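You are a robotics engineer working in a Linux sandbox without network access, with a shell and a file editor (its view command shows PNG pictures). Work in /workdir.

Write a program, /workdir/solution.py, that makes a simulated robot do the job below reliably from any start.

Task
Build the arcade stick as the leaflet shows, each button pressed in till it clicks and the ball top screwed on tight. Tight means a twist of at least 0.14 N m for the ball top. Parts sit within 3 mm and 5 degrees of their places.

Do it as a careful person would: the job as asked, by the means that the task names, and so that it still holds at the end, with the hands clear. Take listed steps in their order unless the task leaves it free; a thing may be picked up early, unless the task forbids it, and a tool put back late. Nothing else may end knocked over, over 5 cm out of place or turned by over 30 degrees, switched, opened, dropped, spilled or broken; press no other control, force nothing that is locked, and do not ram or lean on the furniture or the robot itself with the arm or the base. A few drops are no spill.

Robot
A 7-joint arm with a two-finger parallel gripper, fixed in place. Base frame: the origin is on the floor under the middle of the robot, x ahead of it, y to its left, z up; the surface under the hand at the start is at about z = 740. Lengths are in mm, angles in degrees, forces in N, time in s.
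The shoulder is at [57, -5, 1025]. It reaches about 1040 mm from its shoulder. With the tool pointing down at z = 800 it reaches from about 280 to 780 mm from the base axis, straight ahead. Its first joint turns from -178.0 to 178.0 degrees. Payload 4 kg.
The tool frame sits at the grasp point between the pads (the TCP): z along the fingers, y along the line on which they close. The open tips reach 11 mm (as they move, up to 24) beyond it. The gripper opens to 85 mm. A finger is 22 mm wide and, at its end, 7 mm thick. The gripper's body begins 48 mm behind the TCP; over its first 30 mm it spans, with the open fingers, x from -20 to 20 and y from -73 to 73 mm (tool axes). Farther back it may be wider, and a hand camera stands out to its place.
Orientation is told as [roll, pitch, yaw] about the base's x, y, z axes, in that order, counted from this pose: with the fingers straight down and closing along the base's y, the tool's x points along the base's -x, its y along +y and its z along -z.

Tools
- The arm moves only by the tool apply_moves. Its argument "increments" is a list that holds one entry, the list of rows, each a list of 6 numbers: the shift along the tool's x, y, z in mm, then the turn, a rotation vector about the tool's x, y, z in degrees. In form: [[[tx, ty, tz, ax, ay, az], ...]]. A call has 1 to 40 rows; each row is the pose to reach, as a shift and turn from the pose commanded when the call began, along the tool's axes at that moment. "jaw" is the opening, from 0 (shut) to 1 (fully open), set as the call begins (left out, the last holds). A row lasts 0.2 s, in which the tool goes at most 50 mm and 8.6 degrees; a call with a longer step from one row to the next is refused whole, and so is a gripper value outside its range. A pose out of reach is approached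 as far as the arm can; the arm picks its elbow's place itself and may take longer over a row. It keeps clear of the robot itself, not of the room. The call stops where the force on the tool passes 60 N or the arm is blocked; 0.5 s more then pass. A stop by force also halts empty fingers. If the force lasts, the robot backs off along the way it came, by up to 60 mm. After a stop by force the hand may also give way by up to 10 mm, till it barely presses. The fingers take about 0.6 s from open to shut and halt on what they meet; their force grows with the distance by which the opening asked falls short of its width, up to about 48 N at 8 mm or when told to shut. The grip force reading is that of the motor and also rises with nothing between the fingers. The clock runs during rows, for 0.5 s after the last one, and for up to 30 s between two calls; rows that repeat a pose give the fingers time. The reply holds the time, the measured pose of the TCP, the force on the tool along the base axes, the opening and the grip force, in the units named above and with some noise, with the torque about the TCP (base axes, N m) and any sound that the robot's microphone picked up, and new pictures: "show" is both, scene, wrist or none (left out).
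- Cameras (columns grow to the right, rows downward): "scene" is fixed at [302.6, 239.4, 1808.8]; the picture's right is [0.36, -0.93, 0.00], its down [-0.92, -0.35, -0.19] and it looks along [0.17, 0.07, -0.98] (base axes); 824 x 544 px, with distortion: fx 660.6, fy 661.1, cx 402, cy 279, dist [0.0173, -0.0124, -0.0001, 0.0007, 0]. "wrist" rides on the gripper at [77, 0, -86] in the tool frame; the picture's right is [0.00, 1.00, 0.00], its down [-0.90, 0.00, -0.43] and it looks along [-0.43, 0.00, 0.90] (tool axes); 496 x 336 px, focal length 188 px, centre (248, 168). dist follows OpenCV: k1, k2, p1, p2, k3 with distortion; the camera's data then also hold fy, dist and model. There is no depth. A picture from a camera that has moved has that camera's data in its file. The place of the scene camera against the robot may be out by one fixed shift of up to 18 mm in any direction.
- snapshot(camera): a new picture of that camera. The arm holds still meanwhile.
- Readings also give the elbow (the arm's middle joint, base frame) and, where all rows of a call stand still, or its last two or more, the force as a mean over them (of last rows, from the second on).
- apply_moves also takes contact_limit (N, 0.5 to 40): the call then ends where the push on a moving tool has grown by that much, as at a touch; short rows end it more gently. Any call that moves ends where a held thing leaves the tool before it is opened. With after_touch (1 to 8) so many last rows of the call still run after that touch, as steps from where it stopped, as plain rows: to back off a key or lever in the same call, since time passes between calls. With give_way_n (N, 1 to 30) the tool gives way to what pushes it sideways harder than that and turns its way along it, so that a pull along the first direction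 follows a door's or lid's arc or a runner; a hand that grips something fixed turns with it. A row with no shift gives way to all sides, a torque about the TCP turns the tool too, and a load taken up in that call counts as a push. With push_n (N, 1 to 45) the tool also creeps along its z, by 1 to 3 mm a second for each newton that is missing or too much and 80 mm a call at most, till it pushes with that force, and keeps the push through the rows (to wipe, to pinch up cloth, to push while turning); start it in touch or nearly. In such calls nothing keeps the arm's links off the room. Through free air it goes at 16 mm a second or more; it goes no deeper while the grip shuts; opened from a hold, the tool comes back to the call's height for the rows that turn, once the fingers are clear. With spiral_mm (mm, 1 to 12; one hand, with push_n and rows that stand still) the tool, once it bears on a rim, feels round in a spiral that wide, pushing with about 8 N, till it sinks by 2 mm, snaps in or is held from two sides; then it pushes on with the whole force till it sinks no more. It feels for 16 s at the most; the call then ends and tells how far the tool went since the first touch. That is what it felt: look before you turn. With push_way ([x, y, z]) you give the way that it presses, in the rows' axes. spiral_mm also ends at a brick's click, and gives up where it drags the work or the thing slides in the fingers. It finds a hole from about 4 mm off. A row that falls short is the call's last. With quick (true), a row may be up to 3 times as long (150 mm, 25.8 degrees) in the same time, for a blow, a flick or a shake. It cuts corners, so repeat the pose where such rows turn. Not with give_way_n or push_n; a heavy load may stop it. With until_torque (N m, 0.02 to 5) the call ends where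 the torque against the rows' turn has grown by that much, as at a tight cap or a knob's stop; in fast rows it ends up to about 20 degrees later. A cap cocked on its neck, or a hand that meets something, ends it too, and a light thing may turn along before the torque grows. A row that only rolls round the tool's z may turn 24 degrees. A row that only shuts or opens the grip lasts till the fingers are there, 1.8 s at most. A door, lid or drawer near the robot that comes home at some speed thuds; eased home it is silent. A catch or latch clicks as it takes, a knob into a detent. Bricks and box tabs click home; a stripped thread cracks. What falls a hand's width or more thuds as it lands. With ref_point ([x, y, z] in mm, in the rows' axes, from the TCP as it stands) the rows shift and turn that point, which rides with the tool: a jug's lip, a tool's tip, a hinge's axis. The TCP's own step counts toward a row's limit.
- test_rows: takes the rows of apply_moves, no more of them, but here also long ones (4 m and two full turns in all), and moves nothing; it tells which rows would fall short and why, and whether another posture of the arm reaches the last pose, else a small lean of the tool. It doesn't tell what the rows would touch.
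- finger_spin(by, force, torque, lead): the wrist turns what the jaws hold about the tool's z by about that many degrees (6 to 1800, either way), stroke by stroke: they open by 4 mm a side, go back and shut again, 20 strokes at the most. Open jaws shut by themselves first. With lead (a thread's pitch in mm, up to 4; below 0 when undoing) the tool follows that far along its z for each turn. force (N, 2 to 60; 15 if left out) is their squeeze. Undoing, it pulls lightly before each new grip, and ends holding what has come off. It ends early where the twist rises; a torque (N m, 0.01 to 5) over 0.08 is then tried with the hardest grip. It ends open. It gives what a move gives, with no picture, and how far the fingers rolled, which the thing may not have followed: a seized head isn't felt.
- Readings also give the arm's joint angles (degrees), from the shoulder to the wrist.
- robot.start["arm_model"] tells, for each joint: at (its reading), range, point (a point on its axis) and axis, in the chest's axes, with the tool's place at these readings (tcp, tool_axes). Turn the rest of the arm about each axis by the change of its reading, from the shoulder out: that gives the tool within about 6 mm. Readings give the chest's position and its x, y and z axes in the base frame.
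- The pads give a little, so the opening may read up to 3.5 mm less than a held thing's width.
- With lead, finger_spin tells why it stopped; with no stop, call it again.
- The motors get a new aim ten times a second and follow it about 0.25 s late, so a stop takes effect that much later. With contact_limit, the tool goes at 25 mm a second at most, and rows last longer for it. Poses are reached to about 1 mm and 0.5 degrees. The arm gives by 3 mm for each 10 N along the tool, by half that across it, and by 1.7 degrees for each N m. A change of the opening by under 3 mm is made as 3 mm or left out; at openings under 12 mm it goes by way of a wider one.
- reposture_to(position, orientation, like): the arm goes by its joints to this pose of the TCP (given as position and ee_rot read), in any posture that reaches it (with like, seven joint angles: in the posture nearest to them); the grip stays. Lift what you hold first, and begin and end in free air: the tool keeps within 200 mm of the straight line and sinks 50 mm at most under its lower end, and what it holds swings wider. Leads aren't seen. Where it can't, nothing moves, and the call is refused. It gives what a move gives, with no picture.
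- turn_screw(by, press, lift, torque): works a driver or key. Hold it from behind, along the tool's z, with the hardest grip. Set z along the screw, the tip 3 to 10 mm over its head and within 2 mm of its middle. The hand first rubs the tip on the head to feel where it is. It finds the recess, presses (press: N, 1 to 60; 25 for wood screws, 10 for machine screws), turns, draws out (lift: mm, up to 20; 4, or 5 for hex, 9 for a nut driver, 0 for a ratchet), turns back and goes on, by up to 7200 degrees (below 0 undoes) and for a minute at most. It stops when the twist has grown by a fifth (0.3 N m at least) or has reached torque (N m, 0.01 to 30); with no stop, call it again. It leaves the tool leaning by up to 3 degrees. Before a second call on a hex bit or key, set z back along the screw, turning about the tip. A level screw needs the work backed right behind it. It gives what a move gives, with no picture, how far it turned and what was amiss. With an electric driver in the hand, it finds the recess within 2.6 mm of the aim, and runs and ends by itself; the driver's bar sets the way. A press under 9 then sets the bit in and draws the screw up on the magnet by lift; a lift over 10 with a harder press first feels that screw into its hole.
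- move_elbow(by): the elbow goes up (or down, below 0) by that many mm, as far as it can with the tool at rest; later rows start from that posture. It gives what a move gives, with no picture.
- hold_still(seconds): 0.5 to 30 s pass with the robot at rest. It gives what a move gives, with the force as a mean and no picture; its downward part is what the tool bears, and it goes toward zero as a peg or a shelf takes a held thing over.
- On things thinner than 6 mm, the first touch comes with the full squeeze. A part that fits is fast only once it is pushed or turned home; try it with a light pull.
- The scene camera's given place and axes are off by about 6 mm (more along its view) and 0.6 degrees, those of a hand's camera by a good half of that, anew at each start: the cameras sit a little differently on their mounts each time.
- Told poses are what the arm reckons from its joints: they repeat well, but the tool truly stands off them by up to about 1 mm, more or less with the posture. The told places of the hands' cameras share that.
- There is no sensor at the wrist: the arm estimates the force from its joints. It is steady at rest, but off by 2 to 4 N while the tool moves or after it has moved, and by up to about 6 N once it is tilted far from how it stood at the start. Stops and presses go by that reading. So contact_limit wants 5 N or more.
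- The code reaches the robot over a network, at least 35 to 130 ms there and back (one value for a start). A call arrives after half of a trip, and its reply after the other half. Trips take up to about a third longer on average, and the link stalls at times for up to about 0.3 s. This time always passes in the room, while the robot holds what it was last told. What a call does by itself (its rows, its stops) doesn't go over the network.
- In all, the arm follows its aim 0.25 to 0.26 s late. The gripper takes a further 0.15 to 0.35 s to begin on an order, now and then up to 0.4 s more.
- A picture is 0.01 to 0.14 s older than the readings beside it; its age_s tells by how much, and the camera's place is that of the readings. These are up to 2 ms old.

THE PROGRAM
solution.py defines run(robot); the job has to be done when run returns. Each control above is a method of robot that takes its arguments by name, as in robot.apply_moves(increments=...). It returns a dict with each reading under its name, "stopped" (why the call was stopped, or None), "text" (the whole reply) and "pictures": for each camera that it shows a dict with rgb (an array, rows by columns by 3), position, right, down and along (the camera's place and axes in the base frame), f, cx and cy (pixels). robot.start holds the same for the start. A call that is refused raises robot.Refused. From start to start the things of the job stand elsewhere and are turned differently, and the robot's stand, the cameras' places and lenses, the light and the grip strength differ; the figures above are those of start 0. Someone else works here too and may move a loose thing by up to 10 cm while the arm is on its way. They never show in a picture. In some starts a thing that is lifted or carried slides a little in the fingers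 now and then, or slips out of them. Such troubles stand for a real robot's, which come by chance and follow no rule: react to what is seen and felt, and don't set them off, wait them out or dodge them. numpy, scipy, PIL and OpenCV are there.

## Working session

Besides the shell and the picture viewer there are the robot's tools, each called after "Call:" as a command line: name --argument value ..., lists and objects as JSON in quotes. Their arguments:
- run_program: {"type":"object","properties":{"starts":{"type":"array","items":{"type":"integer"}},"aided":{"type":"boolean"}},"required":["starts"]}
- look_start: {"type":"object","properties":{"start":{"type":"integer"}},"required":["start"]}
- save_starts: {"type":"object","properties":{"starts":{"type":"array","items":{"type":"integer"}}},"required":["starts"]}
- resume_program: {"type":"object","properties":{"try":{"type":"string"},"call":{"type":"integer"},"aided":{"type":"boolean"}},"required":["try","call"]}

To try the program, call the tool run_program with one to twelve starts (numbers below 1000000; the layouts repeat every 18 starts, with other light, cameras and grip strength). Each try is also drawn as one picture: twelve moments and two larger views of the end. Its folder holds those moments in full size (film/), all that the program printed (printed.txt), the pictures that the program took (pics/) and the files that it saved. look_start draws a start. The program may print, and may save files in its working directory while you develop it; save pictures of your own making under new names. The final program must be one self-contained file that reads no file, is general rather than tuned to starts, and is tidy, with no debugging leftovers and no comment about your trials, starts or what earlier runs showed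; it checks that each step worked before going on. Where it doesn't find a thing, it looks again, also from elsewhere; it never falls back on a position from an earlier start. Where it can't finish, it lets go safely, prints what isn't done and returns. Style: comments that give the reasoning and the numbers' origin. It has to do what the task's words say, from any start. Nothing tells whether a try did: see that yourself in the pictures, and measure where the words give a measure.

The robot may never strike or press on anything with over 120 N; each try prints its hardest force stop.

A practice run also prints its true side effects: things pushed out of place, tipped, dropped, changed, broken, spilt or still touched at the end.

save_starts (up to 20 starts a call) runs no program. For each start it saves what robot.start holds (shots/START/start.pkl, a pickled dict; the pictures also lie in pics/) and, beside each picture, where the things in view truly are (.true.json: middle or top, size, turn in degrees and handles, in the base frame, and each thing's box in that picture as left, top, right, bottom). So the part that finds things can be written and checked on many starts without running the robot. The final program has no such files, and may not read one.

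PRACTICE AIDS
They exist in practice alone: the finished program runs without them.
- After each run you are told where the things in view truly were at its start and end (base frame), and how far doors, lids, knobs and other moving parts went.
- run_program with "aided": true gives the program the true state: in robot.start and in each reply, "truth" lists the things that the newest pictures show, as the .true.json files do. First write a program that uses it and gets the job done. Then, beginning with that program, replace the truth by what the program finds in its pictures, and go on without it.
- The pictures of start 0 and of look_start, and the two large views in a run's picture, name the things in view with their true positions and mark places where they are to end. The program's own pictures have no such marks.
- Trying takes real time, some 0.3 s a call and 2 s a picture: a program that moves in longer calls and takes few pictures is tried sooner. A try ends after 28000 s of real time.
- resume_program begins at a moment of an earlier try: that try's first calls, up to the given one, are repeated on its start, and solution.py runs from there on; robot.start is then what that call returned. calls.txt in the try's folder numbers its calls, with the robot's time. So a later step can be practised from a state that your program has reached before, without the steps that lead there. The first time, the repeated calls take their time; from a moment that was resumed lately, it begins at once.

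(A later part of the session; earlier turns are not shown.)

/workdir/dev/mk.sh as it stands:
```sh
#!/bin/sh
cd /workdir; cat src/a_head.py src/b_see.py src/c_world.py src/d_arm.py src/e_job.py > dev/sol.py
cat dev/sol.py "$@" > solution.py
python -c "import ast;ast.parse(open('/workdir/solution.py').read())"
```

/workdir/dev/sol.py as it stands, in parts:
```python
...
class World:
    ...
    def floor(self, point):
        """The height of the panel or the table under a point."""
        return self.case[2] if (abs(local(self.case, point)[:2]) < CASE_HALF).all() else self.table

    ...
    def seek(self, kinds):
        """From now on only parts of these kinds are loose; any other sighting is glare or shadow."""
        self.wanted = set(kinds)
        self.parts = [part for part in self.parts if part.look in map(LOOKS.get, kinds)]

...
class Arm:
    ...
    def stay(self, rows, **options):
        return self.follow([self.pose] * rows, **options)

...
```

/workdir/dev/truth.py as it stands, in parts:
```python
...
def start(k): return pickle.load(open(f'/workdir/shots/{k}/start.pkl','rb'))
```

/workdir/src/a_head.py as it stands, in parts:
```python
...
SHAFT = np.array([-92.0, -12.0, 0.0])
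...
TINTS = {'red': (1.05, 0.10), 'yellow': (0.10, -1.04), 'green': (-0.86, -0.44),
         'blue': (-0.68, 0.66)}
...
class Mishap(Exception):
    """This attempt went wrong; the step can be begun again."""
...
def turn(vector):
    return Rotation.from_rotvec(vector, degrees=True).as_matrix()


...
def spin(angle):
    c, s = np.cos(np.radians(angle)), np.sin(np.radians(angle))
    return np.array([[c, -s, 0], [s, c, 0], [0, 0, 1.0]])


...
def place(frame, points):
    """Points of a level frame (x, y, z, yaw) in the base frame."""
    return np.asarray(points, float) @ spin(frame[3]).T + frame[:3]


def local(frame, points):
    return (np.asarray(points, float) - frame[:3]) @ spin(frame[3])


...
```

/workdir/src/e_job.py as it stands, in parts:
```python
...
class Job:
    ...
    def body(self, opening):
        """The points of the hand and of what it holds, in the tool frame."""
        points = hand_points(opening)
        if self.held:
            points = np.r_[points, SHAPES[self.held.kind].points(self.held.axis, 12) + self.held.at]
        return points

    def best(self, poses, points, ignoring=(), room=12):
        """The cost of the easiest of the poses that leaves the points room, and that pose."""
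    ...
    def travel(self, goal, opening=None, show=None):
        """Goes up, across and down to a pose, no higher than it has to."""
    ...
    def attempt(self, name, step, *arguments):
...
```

```bash
cd /workdir && cat > dev/drop3.py <<'EOF'


# only the washer and the sleeve, each dropped a few times soon after it is lifted
_line_up, RNG, DONE = Job.line_up, [], {}
def line_up(j, *a):
    if not RNG: RNG.append(np.random.default_rng(int(abs(j.robot.start['position'][0]) * 10 + abs(j.robot.start['position'][1]) * 1000 + j.robot.start['pictures']['wrist']['rgb'].sum() % 1000)))
    rng = RNG[0]; k = j.held.kind
    if DONE.get(k, 0) < dict(sleeve=1, washer=3)[k]:
        DONE[k] = DONE.get(k, 0) + 1
        for _ in range(30):
            w = j.world; far = place(w.case, SHAFT)
            spot = (w.block[:3] if w.block is not None else j.arm.at) + spin(rng.uniform(0, 360))[:, 0] * rng.uniform(10, 60)
            if DONE[k] == 3: spot = spot + (far - spot) * rng.uniform(.3, 1)
            spot[2] = w.floor(spot) + rng.uniform(45, 70)
            up = turn((0, rng.choice([-1, 1]) * rng.uniform(0, 30), 0)) @ j.held.axis
            poses = j.held.poses(spot, up); rng.shuffle(poses)
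            _, pose = j.best(poses[:8], j.body(j.arm.opening + 14), room=6)
            if pose is not None:
                j.travel(pose); j.arm.grip = None; j.arm.stay(4, opening=j.arm.opening + 14)
                raise Mishap(f'INJECTED drop, block {None if w.block is None else local(w.block, spot).round()}')
    return _line_up(j, *a)
Job.line_up = line_up
def build(j):
    j.attempt('the survey', j.survey)
    j.world.seek(['sleeve', 'washer', 'ball', 'white', *TINTS]); j.attempt('the sleeve', j.mount_sleeve)
    j.world.seek(['washer', 'ball', 'white', *TINTS]); j.attempt('the washer', j.mount_washer); j.undone = []
Job.build = build
EOF
sh dev/mk.sh dev/tail.py dev/drop3.py
```

```text
(no output)
```

Call:
run_program --starts '[246,247,248,249,250,251,252,253]' --aided true

```text
start 246: the program ran to its end; ended at 357 s after 157 calls; force stops 0; side effects: none; picture: runs/048_start246/film.png
truly, at the start (base frame, mm): arcade stick case middle [496.0, 366.0, 784.0], turned -63.0 degrees; shaft sleeve middle [169.0, 622.0, 753.0], turned 143.0 degrees; dust washer middle [290.0, 606.0, 762.0], turned -30.0 degrees; red button middle [845.0, 191.0, 752.0], turned 149.0 degrees; yellow button middle [599.0, 155.0, 752.0], turned 43.0 degrees; green button middle [730.0, 247.0, 752.0], turned -149.0 degrees; blue button middle [862.0, 95.0, 752.0], turned 70.0 degrees; green button middle [648.0, 51.0, 752.0], turned -108.0 degrees; blue button middle [854.0, 301.0, 752.0], turned 40.0 degrees; red button middle [770.0, 140.0, 752.0], turned -94.0 degrees; yellow button middle [646.0, 200.0, 752.0], turned 136.0 degrees; white button middle [458.0, 771.0, 752.0], turned 0.0 degrees; white button middle [230.0, 736.0, 752.0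], turned 48.0 degrees; white button middle [448.0, 621.0, 752.0], turned -100.0 degrees; ball top middle [396.0, 660.0, 757.0], turned 169.0 degrees
truly, at the end (base frame, mm): arcade stick case middle [496.0, 366.0, 784.0], turned -63.0 degrees; shaft sleeve middle [443.0, 442.0, 805.0], turned 73.0 degrees; dust washer middle [444.0, 442.0, 793.0], turned 94.0 degrees; red button middle [845.0, 191.0, 752.0], turned 149.0 degrees; yellow button middle [599.0, 155.0, 752.0], turned 43.0 degrees; green button middle [730.0, 247.0, 752.0], turned -149.0 degrees; blue button middle [862.0, 95.0, 752.0], turned 70.0 degrees; green button middle [648.0, 51.0, 752.0], turned -108.0 degrees; blue button middle [854.0, 301.0, 752.0], turned 40.0 degrees; red button middle [770.0, 140.0, 752.0], turned -94.0 degrees; yellow button middle [646.0, 200.0, 752.0], turned 136.0 degrees; white button middle [230.0, 736.0, 752.0], turned 48.0 degrees; white button middle [448.0, 621.0, 752.0], turned -100.0 degrees; ball top middle [396.0, 660.0, 757.0], turned 169.0 degrees; leaflet middle [733.0, 595.0, 873.0], turned -55.0 degrees; peg block middle [290.0, 606.0, 752.0], turned -30.0 degrees
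16 the sleeve: INJECTED drop, block [46. 38. 41.]
69 the washer: INJECTED drop, block [-16. -52.  48.]
82 the washer: the arm was stopped: stopped in row 3: the held thing left the tool; the commanded pose is now the measured one
83 the washer: the arm was stopped: stopped in row 2: the held thing left the tool; the commanded pose is now the measured one
101 the washer: INJECTED drop, block [ 23. -24.  50.]
115 the washer: the arm was stopped: stopped in row 2: the held thing left the tool; the commanded pose is now the measured one
133 the washer: INJECTED drop, block [-195.   67.  108.]
157 The arcade stick is built.

start 247: the program ran to its end; ended at 418 s after 159 calls; force stops 0; side effects: none; picture: runs/048_start247/film.png
truly, at the start (base frame, mm): arcade stick case middle [502.0, 460.0, 784.0], turned -45.0 degrees; shaft sleeve middle [177.0, 684.0, 753.0], turned -153.0 degrees; dust washer middle [314.0, 672.0, 762.0], turned -47.0 degrees; red button middle [678.0, 135.0, 752.0], turned -171.0 degrees; yellow button middle [612.0, 584.0, 752.0], turned 15.0 degrees; green button middle [490.0, 252.0, 752.0], turned 95.0 degrees; blue button middle [702.0, 71.0, 752.0], turned 49.0 degrees; green button middle [789.0, 315.0, 752.0], turned 146.0 degrees; blue button middle [670.0, 338.0, 752.0], turned 100.0 degrees; red button middle [574.0, 187.0, 752.0], turned 130.0 degrees; yellow button middle [662.0, 512.0, 752.0], turned -30.0 degrees; white button middle [543.0, 648.0, 752.0], turned -170.0 degrees; white button middle [422.0, 695.0, 752.0], turned 177.0 degrees; white button middle [304.0, 557.0, 752.0], turned 174.0 degrees; ball top middle [344.0, 757.0, 757.0], turned 127.0 degrees
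truly, at the end (base frame, mm): arcade stick case middle [502.0, 460.0, 784.0], turned -45.0 degrees; shaft sleeve middle [314.0, 666.0, 777.0], turned -174.0 degrees; dust washer middle [314.0, 672.0, 762.0], turned -47.0 degrees; red button middle [678.0, 135.0, 752.0], turned -171.0 degrees; yellow button middle [612.0, 584.0, 752.0], turned 15.0 degrees; green button middle [490.0, 252.0, 752.0], turned 95.0 degrees; blue button middle [702.0, 71.0, 752.0], turned 49.0 degrees; green button middle [789.0, 315.0, 752.0], turned 146.0 degrees; blue button middle [670.0, 338.0, 752.0], turned 100.0 degrees; red button middle [574.0, 187.0, 752.0], turned 130.0 degrees; yellow button middle [662.0, 512.0, 752.0], turned -30.0 degrees; white button middle [543.0, 648.0, 752.0], turned -170.0 degrees; white button middle [422.0, 695.0, 752.0], turned 177.0 degrees; white button middle [304.0, 557.0, 752.0], turned 174.0 degrees; ball top middle [344.0, 757.0, 757.0], turned 127.0 degrees; peg block middle [314.0, 672.0, 752.0], turned -47.0 degrees
17 the sleeve: INJECTED drop, block [-8.  8. 41.]
36 the sleeve: no sleeve part is to be seen
58 the sleeve: no sleeve part is to be seen
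80 the sleeve: no sleeve part is to be seen
99 the sleeve: no sleeve part is to be seen
117 the sleeve: no sleeve part is to be seen
133 the sleeve: no sleeve part is to be seen
157 the sleeve: no sleeve part is to be seen
157 Stopped: the sleeve failed 8 times.
159 Not done: the buttons, the sleeve, the washer, the ball top.

start 248: the program ran to its end; ended at 453 s after 190 calls; force stops 0; side effects: none; picture: runs/048_start248/film.png
truly, at the start (base frame, mm): arcade stick case middle [396.0, 424.0, 784.0], turned -45.0 degrees; shaft sleeve middle [107.0, 665.0, 753.0], turned 27.0 degrees; dust washer middle [235.0, 672.0, 762.0], turned -56.0 degrees; red button middle [464.0, 157.0, 752.0], turned -128.0 degrees; yellow button middle [284.0, 312.0, 752.0], turned 179.0 degrees; green button middle [728.0, 371.0, 752.0], turned -169.0 degrees; blue button middle [348.0, 256.0, 752.0], turned 109.0 degrees; green button middle [565.0, 293.0, 752.0], turned 58.0 degrees; blue button middle [669.0, 420.0, 752.0], turned -111.0 degrees; red button middle [702.0, 120.0, 752.0], turned 154.0 degrees; yellow button middle [632.0, 268.0, 752.0], turned -128.0 degrees; white button middle [152.0, 551.0, 752.0], turned 179.0 degrees; white button middle [233.0, 374.0, 752.0], turned 126.0 degrees; white button middle [135.0, 483.0, 752.0], turned 43.0 degrees; ball top middle [229.0, 841.0, 756.0], turned 128.0 degrees
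truly, at the end (base frame, mm): arcade stick case middle [396.0, 424.0, 784.0], turned -45.0 degrees; shaft sleeve middle [322.0, 481.0, 805.0], turned 45.0 degrees; dust washer middle [308.0, 571.0, 748.0], turned 2.0 degrees; red button middle [464.0, 157.0, 752.0], turned -128.0 degrees; yellow button middle [284.0, 312.0, 752.0], turned 179.0 degrees; green button middle [728.0, 371.0, 752.0], turned -169.0 degrees; blue button middle [348.0, 256.0, 752.0], turned 109.0 degrees; green button middle [565.0, 293.0, 752.0], turned 58.0 degrees; blue button middle [669.0, 420.0, 752.0], turned -111.0 degrees; red button middle [702.0, 120.0, 752.0], turned 154.0 degrees; yellow button middle [632.0, 268.0, 752.0], turned -128.0 degrees; white button middle [152.0, 551.0, 752.0], turned 179.0 degrees; white button middle [233.0, 374.0, 752.0], turned 126.0 degrees; white button middle [135.0, 483.0, 752.0], turned 43.0 degrees; ball top middle [229.0, 841.0, 756.0], turned 128.0 degrees; peg block middle [250.0, 658.0, 752.0], turned -54.0 degrees
16 the sleeve: INJECTED drop, block [22. 26. 49.]
23 the sleeve: the sleeve part is no longer where it was
78 the washer: INJECTED drop, block [13. 34. 46.]
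92 the washer: the fingers missed the washer part
106 the washer: the fingers missed the washer part
123 the washer: the fingers missed the washer part
137 the washer: the fingers missed the washer part
151 the washer: the fingers missed the washer part
167 the washer: INJECTED drop, block [-23. -41.  45.]
185 the washer: INJECTED drop, block [-77.  16.  57.]
185 Stopped: the washer failed 8 times.
190 Not done: the buttons, the sleeve, the washer, the ball top.

start 249: the program ran to its end; ended at 464 s after 196 calls; force stops 0; side effects: none; picture: runs/048_start249/film.png
truly, at the start (base frame, mm): arcade stick case middle [537.0, 354.0, 784.0], turned -45.0 degrees; shaft sleeve middle [261.0, 463.0, 753.0], turned 74.0 degrees; dust washer middle [389.0, 586.0, 762.0], turned -48.0 degrees; red button middle [572.0, 100.0, 752.0], turned 102.0 degrees; yellow button middle [778.0, 229.0, 752.0], turned -118.0 degrees; green button middle [756.0, 109.0, 752.0], turned -132.0 degrees; blue button middle [590.0, 523.0, 752.0], turned 82.0 degrees; green button middle [669.0, 35.0, 752.0], turned 36.0 degrees; blue button middle [637.0, 138.0, 752.0], turned -1.0 degrees; red button middle [796.0, -17.0, 752.0], turned -54.0 degrees; yellow button middle [863.0, 74.0, 752.0], turned 53.0 degrees; white button middle [316.0, 512.0, 752.0], turned 137.0 degrees; white button middle [538.0, 617.0, 752.0], turned 119.0 degrees; white button middle [422.0, 716.0, 752.0], turned -57.0 degrees; ball top middle [232.0, 646.0, 757.0], turned 13.0 degrees; peg block middle [389.0, 586.0, 752.0], turned -48.0 degrees
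truly, at the end (base frame, mm): arcade stick case middle [537.0, 354.0, 784.0], turned -45.0 degrees; shaft sleeve middle [380.0, 595.0, 776.0], turned 77.0 degrees; dust washer middle [389.0, 586.0, 762.0], turned -48.0 degrees; red button middle [572.0, 100.0, 752.0], turned 102.0 degrees; yellow button middle [778.0, 229.0, 752.0], turned -118.0 degrees; green button middle [756.0, 109.0, 752.0], turned -132.0 degrees; blue button middle [590.0, 523.0, 752.0], turned 82.0 degrees; green button middle [669.0, 35.0, 752.0], turned 36.0 degrees; blue button middle [637.0, 138.0, 752.0], turned -1.0 degrees; red button middle [796.0, -17.0, 752.0], turned -54.0 degrees; yellow button middle [863.0, 74.0, 752.0], turned 53.0 degrees; white button middle [316.0, 512.0, 752.0], turned 137.0 degrees; white button middle [538.0, 617.0, 752.0], turned 119.0 degrees; white button middle [422.0, 716.0, 752.0], turned -57.0 degrees; ball top middle [232.0, 646.0, 757.0], turned 13.0 degrees; peg block middle [389.0, 586.0, 752.0], turned -48.0 degrees
16 the sleeve: INJECTED drop, block [11. -2. 35.]
56 the sleeve: no sleeve part is to be seen
78 the sleeve: no sleeve part is to be seen
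101 the sleeve: no sleeve part is to be seen
121 the sleeve: no sleeve part is to be seen
142 the sleeve: no sleeve part is to be seen
176 the sleeve: no sleeve part is to be seen
194 the sleeve: no sleeve part is to be seen
194 Stopped: the sleeve failed 8 times.
196 Not done: the buttons, the sleeve, the washer, the ball top.

start 250: the program ran to its end; ended at 502 s after 212 calls; force stops 0; side effects: none; picture: runs/048_start250/film.png
truly, at the start (base frame, mm): arcade stick case middle [446.0, 408.0, 784.0], turned -33.0 degrees; shaft sleeve middle [111.0, 680.0, 753.0], turned 174.0 degrees; dust washer middle [262.0, 686.0, 762.0], turned -56.0 degrees; red button middle [526.0, 194.0, 752.0], turned -13.0 degrees; yellow button middle [572.0, 142.0, 752.0], turned 123.0 degrees; green button middle [626.0, 495.0, 752.0], turned -34.0 degrees; blue button middle [704.0, 227.0, 752.0], turned 129.0 degrees; green button middle [643.0, 92.0, 752.0], turned -32.0 degrees; blue button middle [708.0, 71.0, 752.0], turned 70.0 degrees; red button middle [669.0, 281.0, 752.0], turned 86.0 degrees; yellow button middle [618.0, 192.0, 752.0], turned 103.0 degrees; white button middle [243.0, 544.0, 752.0], turned 32.0 degrees; white button middle [357.0, 723.0, 752.0], turned 23.0 degrees; white button middle [200.0, 604.0, 752.0], turned -50.0 degrees; ball top middle [139.0, 545.0, 757.0], turned -69.0 degrees
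truly, at the end (base frame, mm): arcade stick case middle [446.0, 408.0, 784.0], turned -33.0 degrees; shaft sleeve middle [363.0, 449.0, 805.0], turned 12.0 degrees; dust washer middle [363.0, 449.0, 793.0], turned 59.0 degrees; red button middle [526.0, 194.0, 752.0], turned -13.0 degrees; yellow button middle [572.0, 142.0, 752.0], turned 123.0 degrees; blue button middle [704.0, 227.0, 752.0], turned 129.0 degrees; green button middle [643.0, 92.0, 752.0], turned -32.0 degrees; blue button middle [708.0, 71.0, 752.0], turned 70.0 degrees; red button middle [669.0, 281.0, 752.0], turned 86.0 degrees; yellow button middle [618.0, 192.0, 752.0], turned 103.0 degrees; white button middle [243.0, 544.0, 752.0], turned 32.0 degrees; white button middle [357.0, 723.0, 752.0], turned 23.0 degrees; white button middle [200.0, 604.0, 752.0], turned -50.0 degrees; ball top middle [139.0, 545.0, 757.0], turned -69.0 degrees; leaflet middle [668.0, 703.0, 873.0], turned -57.0 degrees; peg block middle [268.0, 694.0, 752.0], turned -57.0 degrees
16 the sleeve: INJECTED drop, block [-35. -40.  36.]
98 the washer: INJECTED drop, block [-8. 28. 41.]
130 the washer: INJECTED drop, block [-12. -14.  42.]
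145 the washer: the fingers missed the washer part
161 the washer: INJECTED drop, block [-121.   16.   37.]
175 the washer: the fingers missed the washer part
190 the washer: the fingers missed the washer part
212 The arcade stick is built.

start 251: the program ran to its end; ended at 509 s after 212 calls; force stops 0; side effects: none; picture: runs/048_start251/film.png
truly, at the start (base frame, mm): arcade stick case middle [502.0, 389.0, 784.0], turned -45.0 degrees; shaft sleeve middle [157.0, 520.0, 753.0], turned 163.0 degrees; dust washer middle [271.0, 565.0, 762.0], turned -12.0 degrees; red button middle [801.0, 127.0, 752.0], turned 177.0 degrees; yellow button middle [506.0, 191.0, 752.0], turned -148.0 degrees; green button middle [767.0, 196.0, 752.0], turned -172.0 degrees; blue button middle [639.0, 221.0, 752.0], turned -103.0 degrees; green button middle [791.0, 324.0, 752.0], turned -40.0 degrees; blue button middle [688.0, 154.0, 752.0], turned -4.0 degrees; red button middle [770.0, 59.0, 752.0], turned -87.0 degrees; yellow button middle [697.0, 298.0, 752.0], turned 57.0 degrees; white button middle [407.0, 262.0, 752.0], turned -129.0 degrees; white button middle [413.0, 656.0, 752.0], turned 105.0 degrees; white button middle [204.0, 457.0, 752.0], turned -44.0 degrees; ball top middle [193.0, 705.0, 757.0], turned -79.0 degrees
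truly, at the end (base frame, mm): arcade stick case middle [502.0, 389.0, 784.0], turned -45.0 degrees; shaft sleeve middle [326.0, 566.0, 758.0], turned 92.0 degrees; dust washer middle [271.0, 565.0, 762.0], turned -12.0 degrees; red button middle [801.0, 127.0, 752.0], turned 177.0 degrees; yellow button middle [506.0, 191.0, 752.0], turned -148.0 degrees; green button middle [767.0, 196.0, 752.0], turned -172.0 degrees; blue button middle [639.0, 221.0, 752.0], turned -103.0 degrees; green button middle [791.0, 324.0, 752.0], turned -40.0 degrees; blue button middle [688.0, 154.0, 752.0], turned -4.0 degrees; red button middle [770.0, 59.0, 752.0], turned -87.0 degrees; yellow button middle [697.0, 298.0, 752.0], turned 57.0 degrees; white button middle [407.0, 262.0, 752.0], turned -129.0 degrees; white button middle [413.0, 656.0, 752.0], turned 105.0 degrees; white button middle [204.0, 457.0, 752.0], turned -44.0 degrees; ball top middle [193.0, 705.0, 757.0], turned -79.0 degrees; leaflet middle [688.0, 652.0, 873.0], turned -56.0 degrees
16 the sleeve: INJECTED drop, block [-23.  -7.  46.]
44 the sleeve: no sleeve part is to be seen
67 the sleeve: no sleeve part is to be seen
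88 the sleeve: no sleeve part is to be seen
119 the sleeve: no sleeve part is to be seen
143 the sleeve: no sleeve part is to be seen
182 the sleeve: no sleeve part is to be seen
209 the sleeve: no sleeve part is to be seen
209 Stopped: the sleeve failed 8 times.
212 Not done: the buttons, the sleeve, the washer, the ball top.

start 252: the program ran to its end; ended at 718 s after 305 calls; force stops 0; side effects: none; picture: runs/048_start252/film.png
truly, at the start (base frame, mm): arcade stick case middle [431.0, 389.0, 784.0], turned -45.0 degrees; shaft sleeve middle [300.0, 571.0, 753.0], turned -16.0 degrees; dust washer middle [201.0, 605.0, 762.0], turned -34.0 degrees; red button middle [649.0, 251.0, 752.0], turned -152.0 degrees; yellow button middle [598.0, 150.0, 752.0], turned -161.0 degrees; green button middle [300.0, 298.0, 752.0], turned -178.0 degrees; blue button middle [610.0, 430.0, 752.0], turned -131.0 degrees; green button middle [710.0, 64.0, 752.0], turned 45.0 degrees; blue button middle [562.0, 228.0, 752.0], turned 105.0 degrees; red button middle [662.0, 89.0, 752.0], turned 37.0 degrees; yellow button middle [480.0, 170.0, 752.0], turned -42.0 degrees; white button middle [64.0, 520.0, 752.0], turned -131.0 degrees; white button middle [358.0, 666.0, 752.0], turned -122.0 degrees; white button middle [227.0, 373.0, 752.0], turned -79.0 degrees; ball top middle [267.0, 697.0, 757.0], turned -1.0 degrees
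truly, at the end (base frame, mm): arcade stick case middle [431.0, 389.0, 784.0], turned -45.0 degrees; shaft sleeve middle [358.0, 445.0, 805.0], turned -170.0 degrees; dust washer middle [172.0, 491.0, 758.0], turned -48.0 degrees; red button middle [649.0, 251.0, 752.0], turned -152.0 degrees; yellow button middle [598.0, 150.0, 752.0], turned -161.0 degrees; green button middle [300.0, 298.0, 752.0], turned -178.0 degrees; blue button middle [610.0, 430.0, 752.0], turned -131.0 degrees; green button middle [710.0, 64.0, 752.0], turned 45.0 degrees; blue button middle [562.0, 228.0, 752.0], turned 105.0 degrees; red button middle [662.0, 89.0, 752.0], turned 37.0 degrees; yellow button middle [480.0, 170.0, 752.0], turned -42.0 degrees; white button middle [64.0, 520.0, 752.0], turned -131.0 degrees; white button middle [358.0, 666.0, 752.0], turned -122.0 degrees; white button middle [227.0, 373.0, 752.0], turned -79.0 degrees; ball top middle [267.0, 697.0, 757.0], turned -1.0 degrees; peg block middle [208.0, 609.0, 752.0], turned -35.0 degrees
24 the sleeve: INJECTED drop, block [-7. 55. 50.]
65 the washer: INJECTED drop, block [11.  2. 56.]
81 the washer: the fingers missed the washer part
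157 the washer: no washer part is to be seen
185 the washer: no washer part is to be seen
216 the washer: no washer part is to be seen
246 the washer: no washer part is to be seen
275 the washer: no washer part is to be seen
302 the washer: no washer part is to be seen
302 Stopped: the washer failed 8 times.
305 Not done: the buttons, the sleeve, the washer, the ball top.

start 253: the program ran to its end; ended at 475 s after 202 calls; force stops 0; side effects: none; picture: runs/048_start253/film.png
truly, at the start (base frame, mm): arcade stick case middle [431.0, 530.0, 784.0], turned -45.0 degrees; shaft sleeve middle [279.0, 863.0, 753.0], turned 99.0 degrees; dust washer middle [249.0, 799.0, 762.0], turned -42.0 degrees; red button middle [530.0, 641.0, 752.0], turned -122.0 degrees; yellow button middle [281.0, 447.0, 752.0], turned 67.0 degrees; green button middle [643.0, 247.0, 752.0], turned -95.0 degrees; blue button middle [663.0, 384.0, 752.0], turned -124.0 degrees; green button middle [691.0, 294.0, 752.0], turned -126.0 degrees; blue button middle [501.0, 263.0, 752.0], turned 87.0 degrees; red button middle [540.0, 350.0, 752.0], turned -85.0 degrees; yellow button middle [608.0, 417.0, 752.0], turned 4.0 degrees; white button middle [263.0, 655.0, 752.0], turned 40.0 degrees; white button middle [228.0, 612.0, 752.0], turned -154.0 degrees; white button middle [433.0, 792.0, 752.0], turned 94.0 degrees; ball top middle [200.0, 721.0, 757.0], turned 53.0 degrees
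truly, at the end (base frame, mm): arcade stick case middle [431.0, 530.0, 784.0], turned -45.0 degrees; shaft sleeve middle [358.0, 587.0, 805.0], turned 118.0 degrees; dust washer middle [356.0, 588.0, 815.0], turned 19.0 degrees; red button middle [530.0, 641.0, 752.0], turned -122.0 degrees; yellow button middle [281.0, 447.0, 752.0], turned 67.0 degrees; green button middle [643.0, 247.0, 752.0], turned -95.0 degrees; blue button middle [663.0, 384.0, 752.0], turned -124.0 degrees; green button middle [691.0, 294.0, 752.0], turned -126.0 degrees; blue button middle [501.0, 263.0, 752.0], turned 87.0 degrees; red button middle [540.0, 350.0, 752.0], turned -85.0 degrees; yellow button middle [608.0, 417.0, 752.0], turned 4.0 degrees; white button middle [263.0, 655.0, 752.0], turned 40.0 degrees; white button middle [228.0, 612.0, 752.0], turned -154.0 degrees; ball top middle [147.0, 786.0, 757.0], turned 62.0 degrees; leaflet middle [687.0, 777.0, 873.0], turned -36.0 degrees; peg block middle [253.0, 817.0, 752.0], turned -40.0 degrees
30 the sleeve: INJECTED drop, block [-14.  57.  39.]
54 the washer: INJECTED drop, block [-11. -14.  50.]
89 the washer: INJECTED drop, block [11.  8. 40.]
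105 the washer: the fingers missed the washer part
120 the washer: the fingers missed the washer part
134 the washer: the fingers missed the washer part
150 the washer: INJECTED drop, block [-224.  108.   95.]
174 the washer: no washer part is to be seen
200 the washer: no washer part is to be seen
200 Stopped: the washer failed 8 times.
202 Not done: the buttons, the sleeve, the washer, the ball top.
```

```bash
cd /workdir && ls dev src && cat dev/mk.sh && wc -l src/*.py && ls runs | tail -20
```

```text
dev:
arm0.py
base.py
chk.py
clean_v1.py
clean_v2.py
clean_v3.py
cover.py
drop.py
drop2.py
drop3.py
e1.py
e2.py
e3.py
e4.py
e5.py
e6.py
exp1.py
f.sh
falses.py
geo.py
l.png
m0.png
m12.png
m6.png
masks.py
mk.sh
mont.py
panel.npy
pics.py
r_head.py
r_tail.py
res.py
rp.py
s.png
sheet.py
slides.py
sol.py
sum.sh
t.py
t1.py
t2.py
t_tail.py
tail.py
tbl.py
truth.py
vis.py
wh.py
wset.py

src:
a_head.py
b_see.py
c_world.py
d_arm.py
e_job.py
#!/bin/sh
cd /workdir; cat src/a_head.py src/b_see.py src/c_world.py src/d_arm.py src/e_job.py > dev/sol.py
cat dev/sol.py "$@" > solution.py
python -c "import ast;ast.parse(open('/workdir/solution.py').read())"
  177 src/a_head.py
  545 src/b_see.py
  255 src/c_world.py
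  174 src/d_arm.py
  802 src/e_job.py
 1953 total
046_start234
046_start235
046_start236
046_start237
047_start238
047_start239
047_start240
047_start241
047_start242
047_start243
047_start244
047_start245
048_start246
048_start247
048_start248
048_start249
048_start250
048_start251
048_start252
048_start253
```

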